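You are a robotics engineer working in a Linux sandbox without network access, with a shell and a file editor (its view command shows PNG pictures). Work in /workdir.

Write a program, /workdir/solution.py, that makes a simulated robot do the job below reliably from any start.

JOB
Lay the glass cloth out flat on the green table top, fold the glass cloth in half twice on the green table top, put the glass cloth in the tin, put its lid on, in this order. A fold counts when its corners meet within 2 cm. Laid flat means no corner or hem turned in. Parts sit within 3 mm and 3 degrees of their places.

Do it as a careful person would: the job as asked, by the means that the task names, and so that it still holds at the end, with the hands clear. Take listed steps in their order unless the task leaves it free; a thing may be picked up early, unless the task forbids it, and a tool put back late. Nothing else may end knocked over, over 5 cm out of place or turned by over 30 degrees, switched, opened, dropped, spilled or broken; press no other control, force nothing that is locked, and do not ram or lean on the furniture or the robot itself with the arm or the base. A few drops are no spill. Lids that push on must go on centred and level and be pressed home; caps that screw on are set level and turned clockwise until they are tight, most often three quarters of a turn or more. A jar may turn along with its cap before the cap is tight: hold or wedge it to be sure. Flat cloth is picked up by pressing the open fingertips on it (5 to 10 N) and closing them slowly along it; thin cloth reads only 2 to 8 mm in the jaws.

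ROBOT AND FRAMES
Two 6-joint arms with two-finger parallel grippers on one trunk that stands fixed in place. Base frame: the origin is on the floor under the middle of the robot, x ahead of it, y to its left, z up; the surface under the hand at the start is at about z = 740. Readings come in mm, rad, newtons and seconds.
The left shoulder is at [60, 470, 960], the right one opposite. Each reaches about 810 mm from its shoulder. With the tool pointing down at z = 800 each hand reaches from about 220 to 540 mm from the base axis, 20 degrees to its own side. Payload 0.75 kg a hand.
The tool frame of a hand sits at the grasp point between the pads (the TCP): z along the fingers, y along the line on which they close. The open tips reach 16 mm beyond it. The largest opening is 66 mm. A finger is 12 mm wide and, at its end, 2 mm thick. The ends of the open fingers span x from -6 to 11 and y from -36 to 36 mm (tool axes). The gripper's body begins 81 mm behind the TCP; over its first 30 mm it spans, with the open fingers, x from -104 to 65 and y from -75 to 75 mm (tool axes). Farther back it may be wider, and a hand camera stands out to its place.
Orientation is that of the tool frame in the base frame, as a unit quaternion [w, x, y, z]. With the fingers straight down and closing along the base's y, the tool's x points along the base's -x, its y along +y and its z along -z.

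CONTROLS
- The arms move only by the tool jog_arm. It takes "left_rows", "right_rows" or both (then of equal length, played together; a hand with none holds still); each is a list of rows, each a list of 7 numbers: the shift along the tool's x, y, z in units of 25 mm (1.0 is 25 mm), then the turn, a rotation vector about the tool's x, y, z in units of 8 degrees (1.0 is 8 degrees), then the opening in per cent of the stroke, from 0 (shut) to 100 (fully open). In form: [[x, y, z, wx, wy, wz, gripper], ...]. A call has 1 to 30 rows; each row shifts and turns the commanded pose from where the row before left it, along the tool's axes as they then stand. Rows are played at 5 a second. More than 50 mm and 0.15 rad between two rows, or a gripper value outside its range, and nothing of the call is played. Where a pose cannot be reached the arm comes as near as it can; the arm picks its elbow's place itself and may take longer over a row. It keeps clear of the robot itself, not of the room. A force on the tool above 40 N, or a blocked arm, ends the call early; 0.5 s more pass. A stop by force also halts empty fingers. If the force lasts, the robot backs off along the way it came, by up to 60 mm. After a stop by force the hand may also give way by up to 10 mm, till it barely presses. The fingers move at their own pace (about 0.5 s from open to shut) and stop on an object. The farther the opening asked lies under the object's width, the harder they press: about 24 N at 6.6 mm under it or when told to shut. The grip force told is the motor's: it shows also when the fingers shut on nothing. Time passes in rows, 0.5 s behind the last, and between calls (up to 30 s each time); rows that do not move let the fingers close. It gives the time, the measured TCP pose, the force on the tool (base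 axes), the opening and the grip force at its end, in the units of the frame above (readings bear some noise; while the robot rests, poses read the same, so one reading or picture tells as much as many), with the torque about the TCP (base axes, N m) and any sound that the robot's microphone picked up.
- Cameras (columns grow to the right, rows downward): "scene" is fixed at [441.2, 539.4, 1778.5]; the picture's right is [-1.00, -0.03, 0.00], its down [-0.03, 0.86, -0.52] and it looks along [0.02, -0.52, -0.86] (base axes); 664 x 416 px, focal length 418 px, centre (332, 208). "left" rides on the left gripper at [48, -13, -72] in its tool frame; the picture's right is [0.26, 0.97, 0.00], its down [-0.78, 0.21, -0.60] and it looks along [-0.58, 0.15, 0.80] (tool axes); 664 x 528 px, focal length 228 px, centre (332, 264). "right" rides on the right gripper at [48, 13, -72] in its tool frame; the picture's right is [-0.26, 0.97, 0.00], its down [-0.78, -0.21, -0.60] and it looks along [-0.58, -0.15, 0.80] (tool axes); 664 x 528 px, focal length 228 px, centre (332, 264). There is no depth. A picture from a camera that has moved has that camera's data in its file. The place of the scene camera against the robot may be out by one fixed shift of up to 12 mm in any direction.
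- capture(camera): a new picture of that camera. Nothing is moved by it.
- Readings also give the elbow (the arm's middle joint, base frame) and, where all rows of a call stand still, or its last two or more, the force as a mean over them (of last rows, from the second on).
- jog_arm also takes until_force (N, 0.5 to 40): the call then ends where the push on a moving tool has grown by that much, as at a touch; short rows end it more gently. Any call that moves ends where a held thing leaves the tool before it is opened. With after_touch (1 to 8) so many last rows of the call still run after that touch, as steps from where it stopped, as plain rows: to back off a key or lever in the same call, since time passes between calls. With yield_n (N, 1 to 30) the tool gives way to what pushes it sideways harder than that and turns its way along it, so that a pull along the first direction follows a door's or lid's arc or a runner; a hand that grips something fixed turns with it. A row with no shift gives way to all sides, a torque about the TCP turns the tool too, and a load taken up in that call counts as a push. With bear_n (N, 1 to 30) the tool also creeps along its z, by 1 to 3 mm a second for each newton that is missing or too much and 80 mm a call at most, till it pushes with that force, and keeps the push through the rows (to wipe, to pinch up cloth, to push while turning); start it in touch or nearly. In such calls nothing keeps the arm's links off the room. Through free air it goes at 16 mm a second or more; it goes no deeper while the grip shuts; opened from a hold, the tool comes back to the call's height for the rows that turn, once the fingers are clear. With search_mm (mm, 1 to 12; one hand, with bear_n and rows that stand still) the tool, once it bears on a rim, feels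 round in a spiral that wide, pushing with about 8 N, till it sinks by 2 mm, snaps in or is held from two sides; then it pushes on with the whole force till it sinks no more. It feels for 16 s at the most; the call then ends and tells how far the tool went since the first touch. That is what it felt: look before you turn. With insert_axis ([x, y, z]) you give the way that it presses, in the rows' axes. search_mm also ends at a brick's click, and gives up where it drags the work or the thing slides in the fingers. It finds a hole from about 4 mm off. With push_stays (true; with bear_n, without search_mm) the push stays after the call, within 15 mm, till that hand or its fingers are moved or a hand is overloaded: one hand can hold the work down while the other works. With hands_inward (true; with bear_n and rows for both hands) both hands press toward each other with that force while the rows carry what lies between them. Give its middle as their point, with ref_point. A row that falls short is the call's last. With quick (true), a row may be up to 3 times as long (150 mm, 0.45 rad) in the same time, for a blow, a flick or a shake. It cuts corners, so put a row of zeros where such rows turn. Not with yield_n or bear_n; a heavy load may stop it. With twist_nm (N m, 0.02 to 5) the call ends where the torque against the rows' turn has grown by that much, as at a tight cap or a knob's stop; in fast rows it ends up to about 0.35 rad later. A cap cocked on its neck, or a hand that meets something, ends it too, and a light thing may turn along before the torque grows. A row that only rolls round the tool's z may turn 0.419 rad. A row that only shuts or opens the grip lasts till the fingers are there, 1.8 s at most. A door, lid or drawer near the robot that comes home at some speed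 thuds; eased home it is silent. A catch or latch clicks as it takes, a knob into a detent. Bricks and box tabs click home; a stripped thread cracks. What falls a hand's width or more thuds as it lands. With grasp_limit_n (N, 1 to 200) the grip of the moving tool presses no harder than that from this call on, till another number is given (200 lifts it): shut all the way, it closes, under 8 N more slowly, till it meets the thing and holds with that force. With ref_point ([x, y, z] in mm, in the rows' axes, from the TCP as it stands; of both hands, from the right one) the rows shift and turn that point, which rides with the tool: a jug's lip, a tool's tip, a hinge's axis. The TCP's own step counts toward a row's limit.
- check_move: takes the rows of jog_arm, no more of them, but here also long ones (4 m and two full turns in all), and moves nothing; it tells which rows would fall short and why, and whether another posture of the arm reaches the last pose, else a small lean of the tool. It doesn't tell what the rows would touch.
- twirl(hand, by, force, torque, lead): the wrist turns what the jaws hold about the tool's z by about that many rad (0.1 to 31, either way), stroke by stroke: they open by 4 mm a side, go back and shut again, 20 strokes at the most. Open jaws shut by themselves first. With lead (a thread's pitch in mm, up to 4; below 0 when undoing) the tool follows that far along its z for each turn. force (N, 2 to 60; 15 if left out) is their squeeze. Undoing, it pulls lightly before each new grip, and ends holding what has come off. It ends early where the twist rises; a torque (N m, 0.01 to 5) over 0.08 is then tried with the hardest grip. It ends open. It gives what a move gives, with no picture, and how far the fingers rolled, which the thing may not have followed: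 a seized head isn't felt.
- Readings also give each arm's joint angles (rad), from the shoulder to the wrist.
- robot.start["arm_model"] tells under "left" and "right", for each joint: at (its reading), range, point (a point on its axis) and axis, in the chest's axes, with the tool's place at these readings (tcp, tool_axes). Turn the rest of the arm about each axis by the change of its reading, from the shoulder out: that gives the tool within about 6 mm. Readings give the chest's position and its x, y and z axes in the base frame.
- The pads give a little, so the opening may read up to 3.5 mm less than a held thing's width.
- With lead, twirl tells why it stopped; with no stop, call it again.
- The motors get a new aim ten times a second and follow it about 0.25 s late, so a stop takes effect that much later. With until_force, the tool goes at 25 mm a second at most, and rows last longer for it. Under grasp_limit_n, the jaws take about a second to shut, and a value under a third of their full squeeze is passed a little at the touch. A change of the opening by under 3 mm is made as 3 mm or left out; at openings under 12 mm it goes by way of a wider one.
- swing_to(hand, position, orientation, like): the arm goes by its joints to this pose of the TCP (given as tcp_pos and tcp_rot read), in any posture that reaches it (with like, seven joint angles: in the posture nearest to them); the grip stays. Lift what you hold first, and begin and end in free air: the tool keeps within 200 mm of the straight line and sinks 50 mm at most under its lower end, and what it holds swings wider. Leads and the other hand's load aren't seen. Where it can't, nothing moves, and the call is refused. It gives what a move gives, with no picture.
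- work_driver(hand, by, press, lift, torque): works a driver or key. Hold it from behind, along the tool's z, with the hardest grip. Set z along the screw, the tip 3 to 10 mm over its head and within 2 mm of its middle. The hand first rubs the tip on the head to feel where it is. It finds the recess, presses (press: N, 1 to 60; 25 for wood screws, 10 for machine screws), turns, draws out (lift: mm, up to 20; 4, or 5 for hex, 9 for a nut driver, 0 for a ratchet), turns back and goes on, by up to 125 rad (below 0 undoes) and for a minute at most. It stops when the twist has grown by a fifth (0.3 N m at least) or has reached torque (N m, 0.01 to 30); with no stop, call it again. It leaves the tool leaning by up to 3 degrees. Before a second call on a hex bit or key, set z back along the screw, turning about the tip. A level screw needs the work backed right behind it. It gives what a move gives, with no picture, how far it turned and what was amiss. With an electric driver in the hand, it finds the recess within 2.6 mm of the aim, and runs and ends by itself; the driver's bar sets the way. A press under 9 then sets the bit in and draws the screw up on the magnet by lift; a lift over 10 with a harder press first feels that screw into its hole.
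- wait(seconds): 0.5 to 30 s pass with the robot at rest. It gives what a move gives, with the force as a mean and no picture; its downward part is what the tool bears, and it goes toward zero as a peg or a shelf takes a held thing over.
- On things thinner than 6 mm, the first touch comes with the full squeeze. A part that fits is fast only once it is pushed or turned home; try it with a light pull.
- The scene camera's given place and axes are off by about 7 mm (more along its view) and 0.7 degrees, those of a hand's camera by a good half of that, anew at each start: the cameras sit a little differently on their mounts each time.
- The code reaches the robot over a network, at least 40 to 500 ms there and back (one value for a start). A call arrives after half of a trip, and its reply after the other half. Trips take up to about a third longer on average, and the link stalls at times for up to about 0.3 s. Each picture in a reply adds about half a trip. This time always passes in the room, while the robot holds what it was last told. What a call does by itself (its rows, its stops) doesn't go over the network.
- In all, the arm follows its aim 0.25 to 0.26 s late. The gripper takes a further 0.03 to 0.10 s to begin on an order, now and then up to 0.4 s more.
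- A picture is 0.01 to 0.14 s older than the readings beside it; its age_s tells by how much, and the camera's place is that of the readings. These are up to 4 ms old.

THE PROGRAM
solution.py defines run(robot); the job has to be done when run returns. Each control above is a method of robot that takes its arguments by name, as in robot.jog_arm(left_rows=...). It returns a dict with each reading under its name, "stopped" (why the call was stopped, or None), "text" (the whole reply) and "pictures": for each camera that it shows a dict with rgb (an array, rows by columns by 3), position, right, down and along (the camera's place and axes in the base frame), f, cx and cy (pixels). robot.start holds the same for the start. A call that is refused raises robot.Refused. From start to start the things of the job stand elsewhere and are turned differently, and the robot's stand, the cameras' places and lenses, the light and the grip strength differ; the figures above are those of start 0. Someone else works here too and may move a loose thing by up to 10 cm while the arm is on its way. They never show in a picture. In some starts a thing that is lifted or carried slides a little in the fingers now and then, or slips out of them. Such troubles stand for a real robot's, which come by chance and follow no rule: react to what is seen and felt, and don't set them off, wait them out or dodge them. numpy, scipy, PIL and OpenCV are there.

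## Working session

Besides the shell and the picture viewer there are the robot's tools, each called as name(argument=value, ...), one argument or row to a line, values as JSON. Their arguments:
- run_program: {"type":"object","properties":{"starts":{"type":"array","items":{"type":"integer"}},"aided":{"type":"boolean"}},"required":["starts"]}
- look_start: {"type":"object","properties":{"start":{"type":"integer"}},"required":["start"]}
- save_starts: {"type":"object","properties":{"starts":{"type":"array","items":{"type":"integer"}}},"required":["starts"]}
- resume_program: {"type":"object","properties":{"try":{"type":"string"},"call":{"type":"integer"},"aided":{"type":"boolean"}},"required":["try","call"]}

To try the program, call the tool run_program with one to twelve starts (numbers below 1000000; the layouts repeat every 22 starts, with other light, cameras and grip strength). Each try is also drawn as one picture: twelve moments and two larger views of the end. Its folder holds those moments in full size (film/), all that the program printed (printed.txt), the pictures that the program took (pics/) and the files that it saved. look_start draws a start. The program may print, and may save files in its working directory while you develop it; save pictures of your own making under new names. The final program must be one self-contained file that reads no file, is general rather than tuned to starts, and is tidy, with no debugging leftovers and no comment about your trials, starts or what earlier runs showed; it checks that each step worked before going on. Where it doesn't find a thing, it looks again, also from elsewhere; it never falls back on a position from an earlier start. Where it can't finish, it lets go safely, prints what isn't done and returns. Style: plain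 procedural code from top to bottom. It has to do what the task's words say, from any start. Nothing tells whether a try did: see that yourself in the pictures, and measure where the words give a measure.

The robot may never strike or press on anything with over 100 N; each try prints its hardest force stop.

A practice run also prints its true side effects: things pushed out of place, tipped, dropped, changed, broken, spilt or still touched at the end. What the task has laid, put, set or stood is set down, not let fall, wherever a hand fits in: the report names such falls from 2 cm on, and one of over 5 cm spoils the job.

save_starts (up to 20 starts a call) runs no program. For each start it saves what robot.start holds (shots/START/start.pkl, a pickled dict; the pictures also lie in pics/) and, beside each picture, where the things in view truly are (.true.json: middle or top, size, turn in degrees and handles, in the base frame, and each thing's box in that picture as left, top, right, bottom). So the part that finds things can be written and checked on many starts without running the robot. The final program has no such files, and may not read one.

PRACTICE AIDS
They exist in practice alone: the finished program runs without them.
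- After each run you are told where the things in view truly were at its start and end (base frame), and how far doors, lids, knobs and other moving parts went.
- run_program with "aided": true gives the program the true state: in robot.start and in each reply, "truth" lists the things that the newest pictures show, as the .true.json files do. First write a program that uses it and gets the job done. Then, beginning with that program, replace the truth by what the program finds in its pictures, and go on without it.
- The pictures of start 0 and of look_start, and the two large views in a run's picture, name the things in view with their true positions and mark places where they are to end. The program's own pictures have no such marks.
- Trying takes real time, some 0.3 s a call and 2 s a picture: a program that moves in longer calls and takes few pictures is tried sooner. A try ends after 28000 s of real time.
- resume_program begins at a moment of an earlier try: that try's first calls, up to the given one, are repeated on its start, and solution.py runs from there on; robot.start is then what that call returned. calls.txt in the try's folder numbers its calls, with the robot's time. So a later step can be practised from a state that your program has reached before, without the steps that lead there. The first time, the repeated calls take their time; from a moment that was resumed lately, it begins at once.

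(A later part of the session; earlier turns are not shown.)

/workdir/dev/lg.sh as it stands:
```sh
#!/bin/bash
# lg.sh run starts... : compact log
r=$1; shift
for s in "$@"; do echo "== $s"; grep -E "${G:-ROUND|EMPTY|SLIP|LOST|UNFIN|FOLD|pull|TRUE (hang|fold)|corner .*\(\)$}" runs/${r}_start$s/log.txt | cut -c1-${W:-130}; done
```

```bash
cd /workdir; G='SETUP|ROUND|PAIRS (LAID|INTIN|FINAL|TIN)|grips|EMPTY|SLIP|UNFIN|LID|Error' W=90 dev/lg.sh 039 0 1 2 3 4 5 7 9 10 13 16 18; cat runs/039*/printed.txt
```

```text
== 0
  0.0 SETUP (1 32.0 -3.0 9.0) (0.00)
 26.2 ROUND 0 0 area 0.24
 57.0 ROUND 0 1 area 0.32
 78.3 EMPTY (right)
121.2 ROUND 0 2 area 1.03
163.2 ROUND 0 3 area 1.06
185.9 grips (2.30 2.30) 338.8
190.2 grips (2.30 2.30)
195.2 PAIRS LAID (13 18)
200.9 ROUND 1 3 area 0.54
221.4 grips (2.30 2.30) 130.6
226.7 grips (2.30 2.30)
230.6 PAIRS LAID (28 107 164 171 217 224)
239.8 ROUND 2 3 area 0.34
284.6 ROUND 0 4 area 0.33
310.5 ROUND 0 5 area 0.37
330.6 EMPTY (left)
354.0 SLIPPED left=([441.3 32.4 1120.2] 0.00) right=([440.1 -203.6 1130.4] 3.0)
372.7 ROUND 0 6 area 0.18
404.8 ROUND 0 7 area 0.20
437.3 ROUND 0 8 area 0.23
498.1 ROUND 0 9 area 0.48
539.1 ROUND 0 10 area 0.82
581.5 ROUND 0 11 area 1.03
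600.4 grips (2.30 2.30) 334.1
604.6 grips (2.30 2.30)
609.5 PAIRS LAID (8 46)
615.2 ROUND 1 11 area 0.53
635.5 grips (3.4 2.70) 133.1
640.6 grips (3.4 2.30)
644.7 PAIRS LAID (10 19 25 53 56 59)
653.9 ROUND 2 11 area 0.28
653.9 UNFINISHED debug time limit
656.6 PAIRS FINAL (11 15 23 53 56 58)
== 1
  0.0 SETUP (1 43.0 7.3 9.0) (0.00)
 29.7 ROUND 0 0 area 0.23
 73.7 ROUND 0 1 area 0.35
118.4 ROUND 0 2 area 0.38
167.6 ROUND 0 3 area 0.98
216.2 ROUND 0 4 area 1.01
264.2 ROUND 0 5 area 1.01
311.9 ROUND 0 6 area 1.01
359.1 ROUND 0 7 area 1.01
406.0 ROUND 0 8 area 1.02
452.8 ROUND 0 9 area 1.02
500.4 ROUND 0 10 area 1.02
552.8 ROUND 0 11 area 1.02
598.9 ROUND 0 12 area 1.02
650.5 ROUND 0 13 area 1.02
650.5 UNFINISHED debug time limit
654.1 PAIRS FINAL (291 310 324 354 435 466)
== 2
  0.0 SETUP (1 32.0 -3.0 9.0) (70.0)
 32.9 ROUND 0 0 area 0.30
 67.5 ROUND 0 1 area 0.45
129.2 ROUND 0 2 area 0.73
183.7 ROUND 0 3 area 0.73
237.5 ROUND 0 4 area 0.96
287.8 ROUND 0 5 area 1.03
338.6 ROUND 0 6 area 1.04
385.7 ROUND 0 7 area 1.03
405.5 EMPTY (right)
456.7 ROUND 0 8 area 1.03
485.3 grips (2.80 2.40) 335.6
492.3 grips (2.70 2.40)
499.4 PAIRS LAID (9 35)
507.0 ROUND 1 8 area 0.53
535.6 grips (2.40 4.1) 135.2
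543.1 grips (2.40 3.6)
549.4 PAIRS LAID (10 99)
562.1 ROUND 2 8 area 0.35
615.7 ROUND 0 9 area 0.34
672.4 ROUND 0 10 area 0.33
672.4 UNFINISHED debug time limit
676.7 PAIRS FINAL (16 103 166 175 213 218)
== 3
  0.0 SETUP (1 43.0 7.3 9.0) (70.0)
 27.1 ROUND 0 0 area 0.24
 46.2 EMPTY (left)
 80.7 ROUND 0 1 area 0.33
126.8 ROUND 0 2 area 0.96
172.4 ROUND 0 3 area 1.03
217.2 ROUND 0 4 area 1.05
242.1 grips (2.90 2.30) 337.6
247.7 grips (2.90 2.30)
253.4 PAIRS LAID (3 4)
259.3 ROUND 1 4 area 0.53
279.9 grips (4.6 4.6) 134.3
286.0 grips (4.3 4.6)
290.7 PAIRS LAID (4 6 9 17 22 22)
300.0 ROUND 2 4 area 0.27
321.4 ROUND 2 4 area 0.27
325.0 UNFINISHED the cloth is out of reach
327.9 PAIRS FINAL (3 7 9 17 22 23)
== 4
  0.0 SETUP (1 32.0 -3.0 9.0) (0.00)
 39.7 ROUND 0 0 area 0.29
 89.3 ROUND 0 1 area 0.43
152.3 ROUND 0 2 area 1.01
211.6 ROUND 0 3 area 1.06
240.5 grips (2.40 2.40) 336.2
247.8 grips (2.40 2.40)
255.1 PAIRS LAID (4 10)
263.2 ROUND 1 3 area 0.54
298.8 grips (4.5 2.40) 132.3
306.7 grips (4.2 2.40)
313.3 PAIRS LAID (4 11 13 57 61 63)
324.8 ROUND 2 3 area 0.26
353.4 ROUND 2 3 area 0.26
388.8 grips 2.10
395.5 PAIRS INTIN (9 21 26 49 50 59)
395.5 grips 2.10
404.7 PAIRS TIN (10 21 25 48 49 58)
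487.6 LID ([0.28 -0.25 -0.17] 40.3)
491.1 PAIRS FINAL (10 21 25 48 49 58)
== 5
  0.0 SETUP (1 43.0 7.3 9.0) (0.00)
 31.2 ROUND 0 0 area 0.26
 65.2 ROUND 0 1 area 0.40
110.2 ROUND 0 2 area 0.88
154.7 ROUND 0 3 area 0.90
197.6 ROUND 0 4 area 1.01
241.4 ROUND 0 5 area 0.99
285.3 ROUND 0 6 area 1.02
328.0 ROUND 0 7 area 1.02
371.8 ROUND 0 8 area 1.02
402.7 EMPTY (left)
416.8 grips (2.80 1.80) 340.1
425.0 grips (2.80 1.80)
430.3 PAIRS LAID (13 24)
436.5 ROUND 1 8 area 0.53
463.6 grips (2.30 1.80) 142.6
469.2 grips (2.30 1.80)
474.1 PAIRS LAID (54 85 86 111 169 184)
484.1 ROUND 2 8 area 0.32
536.7 ROUND 0 9 area 0.36
576.8 ROUND 0 10 area 0.46
609.6 ROUND 0 11 area 0.46
643.8 ROUND 0 12 area 0.37
643.8 UNFINISHED debug time limit
647.2 PAIRS FINAL (32 40)
== 7
  0.0 SETUP (1 32.0 -3.0 9.0) (70.0)
 17.7 ROUND 0 0 area 0.26
 45.5 EMPTY (left)
 75.6 ROUND 0 1 area 0.46
128.8 ROUND 0 2 area 1.03
172.0 grips (2.30 2.30) 336.3
179.1 grips (2.30 2.30)
186.3 PAIRS LAID (8 9)
193.8 ROUND 1 2 area 0.53
228.3 grips (2.30 2.30) 136.2
235.7 grips (2.30 2.30)
242.5 PAIRS LAID (16 40 74 88 91 103)
254.3 ROUND 2 2 area 0.29
314.4 ROUND 0 3 area 0.36
373.3 ROUND 0 4 area 0.33
429.4 ROUND 0 5 area 0.38
481.6 ROUND 0 6 area 0.41
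507.8 EMPTY (left)
553.5 ROUND 0 7 area 0.44
610.5 ROUND 0 8 area 0.38
636.0 EMPTY (left)
650.9 EMPTY (left)
694.8 ROUND 0 9 area 0.41
694.8 UNFINISHED debug time limit
699.7 PAIRS FINAL (82 100 179 214 282 339)
== 9
  0.0 SETUP (1 43.0 7.3 9.0) (70.0)
 35.6 ROUND 0 0 area 0.23
 75.7 ROUND 0 1 area 0.32
133.4 ROUND 0 2 area 0.64
188.4 ROUND 0 3 area 0.84
240.9 ROUND 0 4 area 0.92
287.7 ROUND 0 5 area 0.99
340.0 ROUND 0 6 area 1.00
392.5 ROUND 0 7 area 1.01
441.1 ROUND 0 8 area 1.00
494.9 ROUND 0 9 area 1.02
546.1 ROUND 0 10 area 0.99
594.2 ROUND 0 11 area 1.01
646.6 ROUND 0 12 area 1.02
646.6 UNFINISHED debug time limit
651.6 PAIRS FINAL (296 305 336 345 444 460)
== 10
  0.0 SETUP (1 32.0 -3.0 9.0) (0.00)
 31.0 ROUND 0 0 area 0.25
 70.8 ROUND 0 1 area 0.40
125.8 ROUND 0 2 area 1.01
171.9 ROUND 0 3 area 1.02
197.7 EMPTY (right)
247.7 ROUND 0 4 area 0.99
291.4 ROUND 0 5 area 1.03
333.6 ROUND 0 6 area 1.03
380.1 ROUND 0 7 area 1.03
421.1 ROUND 0 8 area 1.05
465.2 ROUND 0 9 area 1.03
510.3 ROUND 0 10 area 1.04
531.3 grips (2.20 2.20) 342.0
536.9 grips (2.20 2.20)
542.4 PAIRS LAID (8 20)
548.8 ROUND 1 10 area 0.53
579.4 grips (2.60 4.8) 137.7
585.5 grips (2.20 4.4)
590.2 PAIRS LAID (45 56 65 94 99 105)
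599.9 ROUND 2 10 area 0.30
646.3 ROUND 0 11 area 0.31
646.3 UNFINISHED debug time limit
649.5 PAIRS FINAL (37 39)
== 13
  0.0 SETUP (1 43.0 7.3 9.0) (0.00)
 27.2 ROUND 0 0 area 0.23
 50.8 EMPTY (left)
 76.9 ROUND 0 1 area 0.27
124.4 ROUND 0 2 area 0.97
168.5 ROUND 0 3 area 1.04
209.9 ROUND 0 4 area 1.04
226.2 grips (2.40 2.40) 340.3
231.3 grips (2.40 2.40)
236.5 PAIRS LAID (6 9)
242.7 ROUND 1 4 area 0.54
265.3 grips (3.2 2.40) 126.9
271.0 grips (3.0 2.40)
275.1 PAIRS LAID (30 116 118 131 156 166)
284.7 ROUND 2 4 area 0.31
331.4 ROUND 0 5 area 0.25
379.1 ROUND 0 6 area 0.53
419.2 ROUND 0 7 area 0.73
466.8 ROUND 0 8 area 0.98
512.9 ROUND 0 9 area 0.96
558.5 ROUND 0 10 area 0.97
605.6 ROUND 0 11 area 1.01
649.7 ROUND 0 12 area 1.02
649.7 UNFINISHED debug time limit
653.0 PAIRS FINAL (310 321 331 332 413 498)
== 16
  0.0 SETUP (1 32.0 -3.0 9.0) (70.0)
 77.0 ROUND 0 0 area 0.25
113.3 ROUND 0 1 area 0.37
157.3 ROUND 0 2 area 0.41
216.6 ROUND 0 3 area 0.93
240.5 EMPTY (right)
258.3 EMPTY (right)
300.5 ROUND 0 4 area 0.51
359.2 ROUND 0 5 area 0.67
389.2 EMPTY (right)
439.0 ROUND 0 6 area 0.73
497.2 ROUND 0 7 area 0.80
552.5 ROUND 0 8 area 0.81
608.7 ROUND 0 9 area 0.98
664.2 ROUND 0 10 area 0.99
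664.2 UNFINISHED debug time limit
669.8 PAIRS FINAL (299 320 337 338 425 487)
== 18
  0.0 SETUP (1 43.0 7.3 9.0) (70.0)
 28.1 ROUND 0 0 area 0.20
 62.6 ROUND 0 1 area 0.24
 97.8 ROUND 0 2 area 0.26
151.1 ROUND 0 3 area 0.71
198.9 ROUND 0 4 area 0.93
246.6 ROUND 0 5 area 1.03
268.8 grips (2.70 2.20) 335.0
274.4 grips (2.60 2.20)
280.0 PAIRS LAID (5 6)
287.0 ROUND 1 5 area 0.52
315.6 grips (1.90 4.2) 137.7
321.5 grips (1.90 4.0)
326.0 PAIRS LAID (6 8 11 19 26 27)
335.3 ROUND 2 5 area 0.27
359.0 ROUND 2 5 area 0.27
363.1 UNFINISHED the cloth is out of reach
366.2 PAIRS FINAL (6 8 10 19 25 26)
Not done: folding it twice, putting it in the tin, putting the lid on (debug time limit).
Not done: laying the cloth flat, folding it twice, putting it in the tin, putting the lid on (debug time limit).
Not done: laying the cloth flat, folding it twice, putting it in the tin, putting the lid on (debug time limit).
Not done: laying the cloth flat, folding it twice, putting it in the tin, putting the lid on (debug time limit).
Not done: laying the cloth flat, folding it twice, putting it in the tin, putting the lid on (debug time limit).
Not done: putting it in the tin, putting the lid on (the cloth is out of reach).
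Not done: laying the cloth flat, folding it twice, putting it in the tin, putting the lid on (debug time limit).
Not done: putting it in the tin, putting the lid on (the cloth is out of reach).
Not done: laying the cloth flat, folding it twice, putting it in the tin, putting the lid on (debug time limit).
Not done: laying the cloth flat, folding it twice, putting it in the tin, putting the lid on (debug time limit).
Not done: laying the cloth flat, folding it twice, putting it in the tin, putting the lid on (debug time limit).
```

```bash
cd /workdir && ls dev dev/parts && wc -l dev/parts/* && cat dev/parts/p1*
```

```text
dev:
build.sh
c1.py
c2.py
c3.py
c4.py
c5.py
c6.py
cp.py
dbg.py
dl.py
e1.py
e2.py
e3.py
e4.py
ed.py
fake.py
lg.sh
lib0.py
m.py
mv.py
off.py
parts
parts_v1
parts_v2
parts_v3
parts_v4
parts_v5
parts_v6
parts_v7
parts_v8
pin.py
pp.py
rel.py
rounds.py
sol.py
summ.py
sv.py
t1.py
t10.py
t11.py
t2.py
t3.py
t4.py
t9.py
tc.py
v1.py
x1.py
x10.py
x11.py
x12.py
x13.py
x14.py
x15.py
x16.py
x17.py
x18.py
x2.py
x3.py
x4.py
x5.py
x6.py
x7.py
x8.py
x9.py

dev/parts:
p1.py
p2.py
p3.py
p4.py
p5.py
p6.py
p7.py
p9.py
  401 dev/parts/p1.py
  243 dev/parts/p2.py
  113 dev/parts/p3.py
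  168 dev/parts/p4.py
  524 dev/parts/p5.py
   91 dev/parts/p6.py
  184 dev/parts/p7.py
   79 dev/parts/p9.py
 1803 total
"""Lay the glass cloth flat, fold it twice, put it in the tin and put the lid on.

Lengths are in mm and angles in degrees; places are in the base frame. The pose
of a hand is the point between its fingertips together with the tool's axes.
"""
import cv2
import numpy as np
from scipy.ndimage import gaussian_filter1d, map_coordinates
from scipy.optimize import least_squares
from scipy.spatial.transform import Rotation

HANDS = ("left", "right")
SIDE = {"left": 1.0, "right": -1.0}
OTHER = {"left": "right", "right": "left"}
UP = np.array([0.0, 0.0, 1.0])

# The arms and their grippers.
UPPER_ARM, FOREARM, WRIST_TO_TCP = 305.9, 300.0, 200.0
STROKE = 66.0
TIP = np.array([4.0, 0.0, 16.0])
GRIPPER_HULL = np.array([[x, s * y, z] for s in (1, -1) for x, y, z in (
    (56, 27, -64), (68, 27, -80), (20, 75, -81), (-20, 75, -81),
    (-104, 25, -81), (-132, 25, -105), (18, 45, -40), (-18, 45, -40))], float)
FINGER_HULL = np.array([[4, y, z] for y in (-16, 16) for z in (16, -24)], float)
GRIPPER_BALLS = np.array([
    (0, 0, -5, 20), (0, 22, -50, 20), (0, -22, -50, 20), (58, 0, -76, 32), (-50, 0, -118, 20),
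    (-102, 0, -116, 33), (0, 0, -130, 38), (0, 0, -165, 40), (0, 0, -200, 45),
    *((0, y, -95, 22) for y in (-60, -30, 0, 30, 60))], float)
BALL_RADII = np.r_[GRIPPER_BALLS[:, 3], np.full(5, 48.0)]
STAND_FRONT, STAND_TOP = 184.0, 865.0

# The things of the job.
TABLE = 740.0
CLOTH, STRIPE = 346.0, 8.0
TIN_HALF, TIN_RIM = 112.7, 790.0
LID_HALF, LID_PLATE, KNOB_TOP, KNOB_WIDTH = 114.0, 751.0, 774.0, 24.0

state = {}


class Unfinished(Exception):
    """A step of the job cannot be done."""


# ---------------------------------------------------------------- geometry

def unit(v):
    return np.asarray(v, float) / (np.linalg.norm(v, axis=-1, keepdims=True) + 1e-9)


def dot(a, b):
    return (a * b).sum(axis=-1)


def distance(a, b):
    return np.linalg.norm(np.subtract(a, b), axis=-1)


def at(xy, z):
    return np.array([xy[0], xy[1], z], float)


def direction(angle):
    return np.array([np.cos(np.radians(angle)), np.sin(np.radians(angle))])


def bearing(v):
    return np.degrees(np.arctan2(v[1], v[0]))


def wrapped(angle, period=360.0):
    return (angle + period / 2) % period - period / 2


def about_z(angle):
    return Rotation.from_euler("z", angle, degrees=True).as_matrix()


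def tool_axes(heading, tilt=0.0, roll=0.0):
    """Fingers down, leaning by tilt toward heading and closing across it; roll leans them sideways."""
    angles = np.stack(np.broadcast_arrays(heading, roll, np.negative(tilt)), axis=-1)
    return Rotation.from_euler("ZXY", angles, degrees=True).as_matrix() @ np.diag([-1.0, 1.0, -1.0])


def heading_of(axes):
    return bearing(axes[:, 1]) - 90


def angle_between(axes, other):
    return np.degrees(np.arccos(np.clip(((axes * other).sum(axis=(-1, -2)) - 1) / 2, -1, 1)))


# ---------------------------------------------------------------- arm model

def azimuth(hand, place):
    return bearing(np.asarray(place)[:2] - state["shoulder"][hand][:2])


def joint_lines(hand, tcp, axes):
    """Axis and a point on it for each of the six joints, from the shoulder out."""
    shoulder, fingers = state["shoulder"][hand], axes[..., 2]
    wrist = tcp - WRIST_TO_TCP * fingers
    arm = wrist - shoulder
    out, span = unit(arm * [1, 1, 0]), np.linalg.norm(arm, axis=-1)
    cosine = (span ** 2 + UPPER_ARM ** 2 - FOREARM ** 2) / (2 * span * UPPER_ARM)
    rise = (np.arctan2(arm[..., 2], dot(arm, out)) + np.arccos(np.minimum(cosine, 1.0)))[..., None]
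    elbow = shoulder + UPPER_ARM * (np.cos(rise) * out + np.sin(rise) * UP)
    forearm, across = unit(wrist - elbow), np.cross(UP, out)
    return [(UP, shoulder), (across, shoulder), (across, elbow), (forearm, wrist),
            (unit(np.cross(forearm, fingers)), wrist), (fingers, wrist)]


def wrist_roll(hand, tip, axes):
    bend = joint_lines(hand, tip - axes @ TIP, axes)[4][0]
    return np.degrees(np.arctan2(dot(bend, axes[..., 0]), dot(bend, axes[..., 1])))


def within_reach(hand, tip, axes, margin=0.0):
    lines = joint_lines(hand, tip - axes @ TIP, axes)
    (_, shoulder), (across, _), (_, elbow), (forearm, wrist), (bend, _), (fingers, _) = lines
    return ((distance(wrist, shoulder) < 586 - margin) & (elbow[..., 2] > shoulder[2] + 60)
            & (dot(forearm, fingers) > -0.5) & (dot(forearm, fingers) < 0.975)
            & (dot(bend, across) > 0.25) & (np.abs(wrist_roll(hand, tip, axes)) < 150))


def misalignment(lines, offsets):
    """Rigid motion of the tool that results from offsets of the joint readings."""
    turn, shift = np.eye(3), np.zeros(3)
    for (axis, point), offset in list(zip(lines, offsets))[::-1]:
        step = cv2.Rodrigues(np.radians(offset) * axis)[0]
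        turn, shift = step @ turn, step @ (shift - point) + point
    return turn, shift


def read_pose(hand):
    w, x, y, z = state["readings"][hand + "_tcp_rot"]
    return (np.array(state["readings"][hand + "_tcp_pos"], float),
            Rotation.from_quat([x, y, z, w]).as_matrix())


def corrected(hand, tcp, axes):
    turn, shift = misalignment(joint_lines(hand, tcp, axes), state["offsets"][hand])
    return turn @ (tcp + axes @ TIP) + shift, turn @ axes


def pose_of(hand):
    """Where the fingertips truly are."""
    return corrected(hand, *read_pose(hand))


def aim_of(hand):
    """Where the fingertips were last sent."""
    return corrected(hand, *state["aim"][hand])


def as_read(hand, tip, axes):
    """The readings at which the fingertips truly have this pose."""
    tcp, read = tip - axes @ TIP, axes
    for _ in range(4):
        turn, shift = misalignment(joint_lines(hand, tcp, read), state["offsets"][hand])
        tcp, read = turn.T @ (tip - axes @ TIP - shift), turn.T @ axes
    return tcp, read


def turn_between(hand, start, end):
    """The turn from one pose to another (in tool axes) that does not pass the wrist's stop."""
    turn = Rotation.from_matrix(start[1].T @ end[1]).as_rotvec()
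    (base, roll), (last_base, last_roll) = (
        (azimuth(hand, tip), wrapped(heading_of(axes) - azimuth(hand, tip)))
        for tip, axes in (start[:2], end[:2]))
    if abs(wrapped(last_base - base) + last_roll - roll) > 180:
        turn -= 2 * np.pi * unit(turn)
    return turn


def on_gripper(tip, axes, points):
    """Where points given in the tool's frame are."""
    return tip + (points - TIP) @ np.swapaxes(axes, -1, -2)


def clear_of_things(tip, axes):
    """Whether the gripper stays off the table, the stand and the tin's walls."""
    body, fingers = on_gripper(tip, axes, GRIPPER_HULL), on_gripper(tip, axes, FINGER_HULL)
    blocked = (body[..., 2] < TABLE + 20) | (body[..., 0] < STAND_FRONT) & (body[..., 2] < STAND_TOP)
    blocked = blocked.any(axis=-1)
    for points, inside in ((body, 0), (fingers, TIN_HALF - 12)) if "tin" in state else ():
        off_centre = square_distance(points[..., :2], state["tin"])
        blocked |= ((off_centre > inside) & (off_centre < TIN_HALF + 12)
                    & (points[..., 2] < TIN_RIM + 10)).any(axis=-1)
    return ~blocked


def square_distance(points, place):
    """Half the side of the square about place (x, y, yaw) on which each point lies."""
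    return np.abs((points - place[:2]) @ about_z(place[2])[:2, :2]).max(axis=-1)


def least_tilt(hand, tip, heading, low=0, high=45, margin=0.0):
    """The most upright tilt with which the hand gets there, or None."""
    for tilt in range(low, high + 1, 3):
        axes = tool_axes(heading, tilt)
        if within_reach(hand, tip, axes, margin):
            return tilt if clear_of_things(tip, axes) else None
    return None


def arm_balls(hand, tip, axes):
    """The centres of balls with BALL_RADII that cover the gripper and the forearm."""
    (_, elbow), (_, wrist) = joint_lines(hand, tip - axes @ TIP, axes)[2:4]
    return np.concatenate([on_gripper(tip, axes, GRIPPER_BALLS[:, :3]),
                           np.linspace(wrist, elbow, 6, axis=-2)[..., 1:, :]], axis=-2)


def gap_between(one, other):
    """The free space between two arms given as balls; one may be a stack of them."""
    return (distance(one[..., None, :], other) - BALL_RADII[:, None] - BALL_RADII).min(axis=(-1, -2))


def postures(hand, tip, candidates, costs, margin=0.0):
    """Those of the candidate axes with which a hand can be at tip and their costs, cheapest first."""
    usable = within_reach(hand, tip, candidates, margin) & clear_of_things(tip, candidates)
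    order = np.flatnonzero(usable & np.isfinite(costs))
    order = order[np.argsort(costs[order])][:500]
    return candidates[order], costs[order]


def keep_apart(tips, ways):
    """The cheapest postures in which the hands don't touch, as (axes by hand, cost), or None."""
    if not all(len(costs) for _, costs in ways.values()):
        return None
    if len(ways) == 1:
        (hand, (candidates, costs)), = ways.items()
        return {hand: candidates[0]}, costs[0]
    (left, left_costs), (right, right_costs) = ways["left"], ways["right"]
    left_balls = arm_balls("left", tips["left"], left)
    best, least = None, np.inf
    for axes, cost, balls in zip(right, right_costs, arm_balls("right", tips["right"], right)):
        count = np.searchsorted(left_costs, least - cost)
        if count == 0:
            break
        gaps = gap_between(left_balls[:count], balls)
        totals = np.where(gaps > 20, cost + left_costs[:count] + 1.5 * np.maximum(40 - gaps, 0), np.inf)
        if totals.min() < least:
            best, least = {"left": left[np.argmin(totals)], "right": axes}, totals.min()
    return best and (best, least)


# ---------------------------------------------------------------- moving

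def grip_width(hand):
    return state["readings"][hand + "_grip_width"]


def follow(paths, speed=240.0, rest=0, **options):
    """Take hands through their waypoints (tip, axes, opening); None keeps a value.

    The hands' paths have equally many waypoints and are played together.
    Returns False if the motion was stopped early.
    """
    rows = {hand: [] for hand in paths}
    for waypoints in zip(*paths.values()):
        legs, count = {}, 1
        for hand, (tip, axes, opening) in zip(paths, waypoints):
            last_tip, last_axes = aim_of(hand)
            goal = as_read(hand, last_tip if tip is None else np.asarray(tip, float),
                           last_axes if axes is None else axes)
            start = state["aim"][hand]
            shift = goal[0] - start[0]
            turn = turn_between(hand, start, goal)
            count = max(count, int(np.linalg.norm(shift) / (speed / 5)) + 1,
                        int(np.degrees(np.linalg.norm(turn)) / 8.4) + 1)
            legs[hand] = (start[1], shift, turn)
            state["aim"][hand] = goal
            if opening is not None:
                state["opening"][hand] = min(100.0, 100.0 * opening / STROKE)
        for hand, (axes, shift, turn) in legs.items():
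            for _ in range(count):
                row = [*(axes.T @ shift / count / 25), *(np.degrees(turn) / count / 8)]
                rows[hand].append([float(v) for v in row + [state["opening"][hand]]])
                axes = axes @ cv2.Rodrigues(turn / count)[0]
    for hand in rows:
        rows[hand] += [[0.0] * 6 + [float(state["opening"][hand])]] * rest
    arrived = True
    for first in range(0, len(next(iter(rows.values()))), 30):
        batch = {hand + "_rows": rows[hand][first:first + 30] for hand in rows}
        reply = state["readings"] = state["robot"].jog_arm(**batch, **options)
        arrived = not reply["stopped"] and "out of reach" not in reply["text"]
        if not arrived:
            break
    if not arrived or any(distance(read_pose(hand)[0], state["aim"][hand][0]) > 45 for hand in paths):
        note("LOST", reply["stopped"], [(h, read_pose(h)[0], state["aim"][h][0]) for h in paths], [l for l in reply["text"].split("\n") if not l.startswith(("left_", "right_", "chest", "time", "truth"))][:3])  #D
        lose_aim(paths)
        arrived = False
    trace(paths)  #D
    return arrived


def lose_aim(hands):
    """After a motion that ended early, all that is known of the hands' aims is where they are."""
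    for hand in hands:
        state["aim"][hand] = read_pose(hand)
        state["adrift"].add(hand)


def regain_aim(hand):
    """Send a hand in free air to its aim outright, so that later steps start from a known pose."""
    tcp, axes = state["aim"][hand]
    try:
        state["readings"] = state["robot"].swing_to(
            hand=hand, position=tcp.tolist(), like=list(state["readings"][hand + "_joint angles"]),
            orientation=np.roll(Rotation.from_matrix(axes).as_quat(), 1).tolist())
        state["adrift"].discard(hand)
    except state["robot"].Refused as refusal:
        note("REFUSED", refusal)  #D
        pass


def move(goals, speed=240.0, rest=0, **options):
    return follow({hand: [goal] for hand, goal in goals.items()}, speed, rest, **options)


def set_grip(hands, opening):
    """Open or shut the fingers; if a stop halts them on the way, they are told again."""
    return any(move({hand: (None, None, opening) for hand in hands}, rest=2) for _ in range(3))


def come_down(hand, tip, axes, tolerance):
    """Lower a hand onto a pose in free air, which friction and weight hold it off.

    Each descent comes the same way and allows for what the last one missed by.
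    """
    aim, aside = tip + 5 * UP, at(8 * direction(azimuth(hand, tip) + 90), 0)
    for _ in range(5):
        follow({hand: [(aim + aside + 30 * UP, axes, None), (aim + 14 * UP, None, None), (aim, None, None)]},
               speed=80, rest=2)
        miss = tip - pose_of(hand)[0]
        note("came down", miss)  #D
        if np.linalg.norm(miss * [1, 1, 0.5]) < tolerance:
            return
        aim = aim + np.clip(miss, -12, 12)


def parking(hand):
    """A pose back over the stand, out of the scene camera's view of the table."""
    return np.array([150.0, SIDE[hand] * 200, 930.0]), tool_axes(-SIDE[hand] * 70), STROKE


def drawn_in(hand, tip, axes):
    """The tip, or if the arm can't stretch so far, a point that much nearer the shoulder."""
    inward = at(unit(state["shoulder"][hand][:2] - tip[:2]), 0)
    return next((tip + step * inward for step in range(0, 90, 10)
                 if within_reach(hand, tip + step * inward, axes)), tip)


def route(hand, start, goal, height):
    """Waypoints from one pose to another by way of that height."""
    far = distance(goal[0][:2], start[0][:2]) > 60
    rise, over = (drawn_in(hand, at(tip, max(tip[2], height)), axes) if far else tip
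                  for tip, axes in (start[:2], goal[:2]))
    return [(rise, start[1], None), (over, *goal[1:]), goal]


def crowding(stages, height):
    """How badly the arms get in each other's way if they go to these goals in turn."""
    poses, total = {hand: aim_of(hand) for hand in HANDS}, 0.0
    for goals in stages:
        paths = {hand: route(hand, poses[hand], goals[hand], height) for hand in goals}
        for leg in range(3):
            ends = dict(poses, **{hand: paths[hand][leg][:2] for hand in goals})
            for share in np.linspace(0.125, 1, 8):
                balls = []
                for hand in HANDS:
                    (tip, axes), end = poses[hand], ends[hand][0]
                    turn = cv2.Rodrigues(share * turn_between(hand, poses[hand], ends[hand]))[0]
                    balls.append(arm_balls(hand, tip + share * (end - tip), axes @ turn))
                total += max(14 - gap_between(*balls), 0)
            poses = ends
    return total


def travel(goals, height=880.0):
    """Go to poses (tip, axes, opening), one hand after the other if they would meet."""
    choices = [[goals]]
    for hand in goals:
        other = OTHER[hand]
        in_turn = [{hand: goals[hand]}] + ([{other: goals[other]}] if other in goals else [])
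        choices += [in_turn, [{other: parking(other)}] + in_turn]
    if crowding(choices[0], height) > 0:
        choices.sort(key=lambda stages: crowding(stages, height) + 3 * len(stages))
        note("crowded", [(len(s), crowding(s, height)) for s in choices])  #D
    for stage in choices[0]:
        if not any(follow({hand: route(hand, aim_of(hand), goal, height + extra)
                           for hand, goal in stage.items()}) for extra in (0, 30)):
            return False
        for hand in state["adrift"] & set(stage):
            regain_aim(hand)
    return True


def park(hands):
    return travel({hand: parking(hand) for hand in hands}, height=920.0)
```

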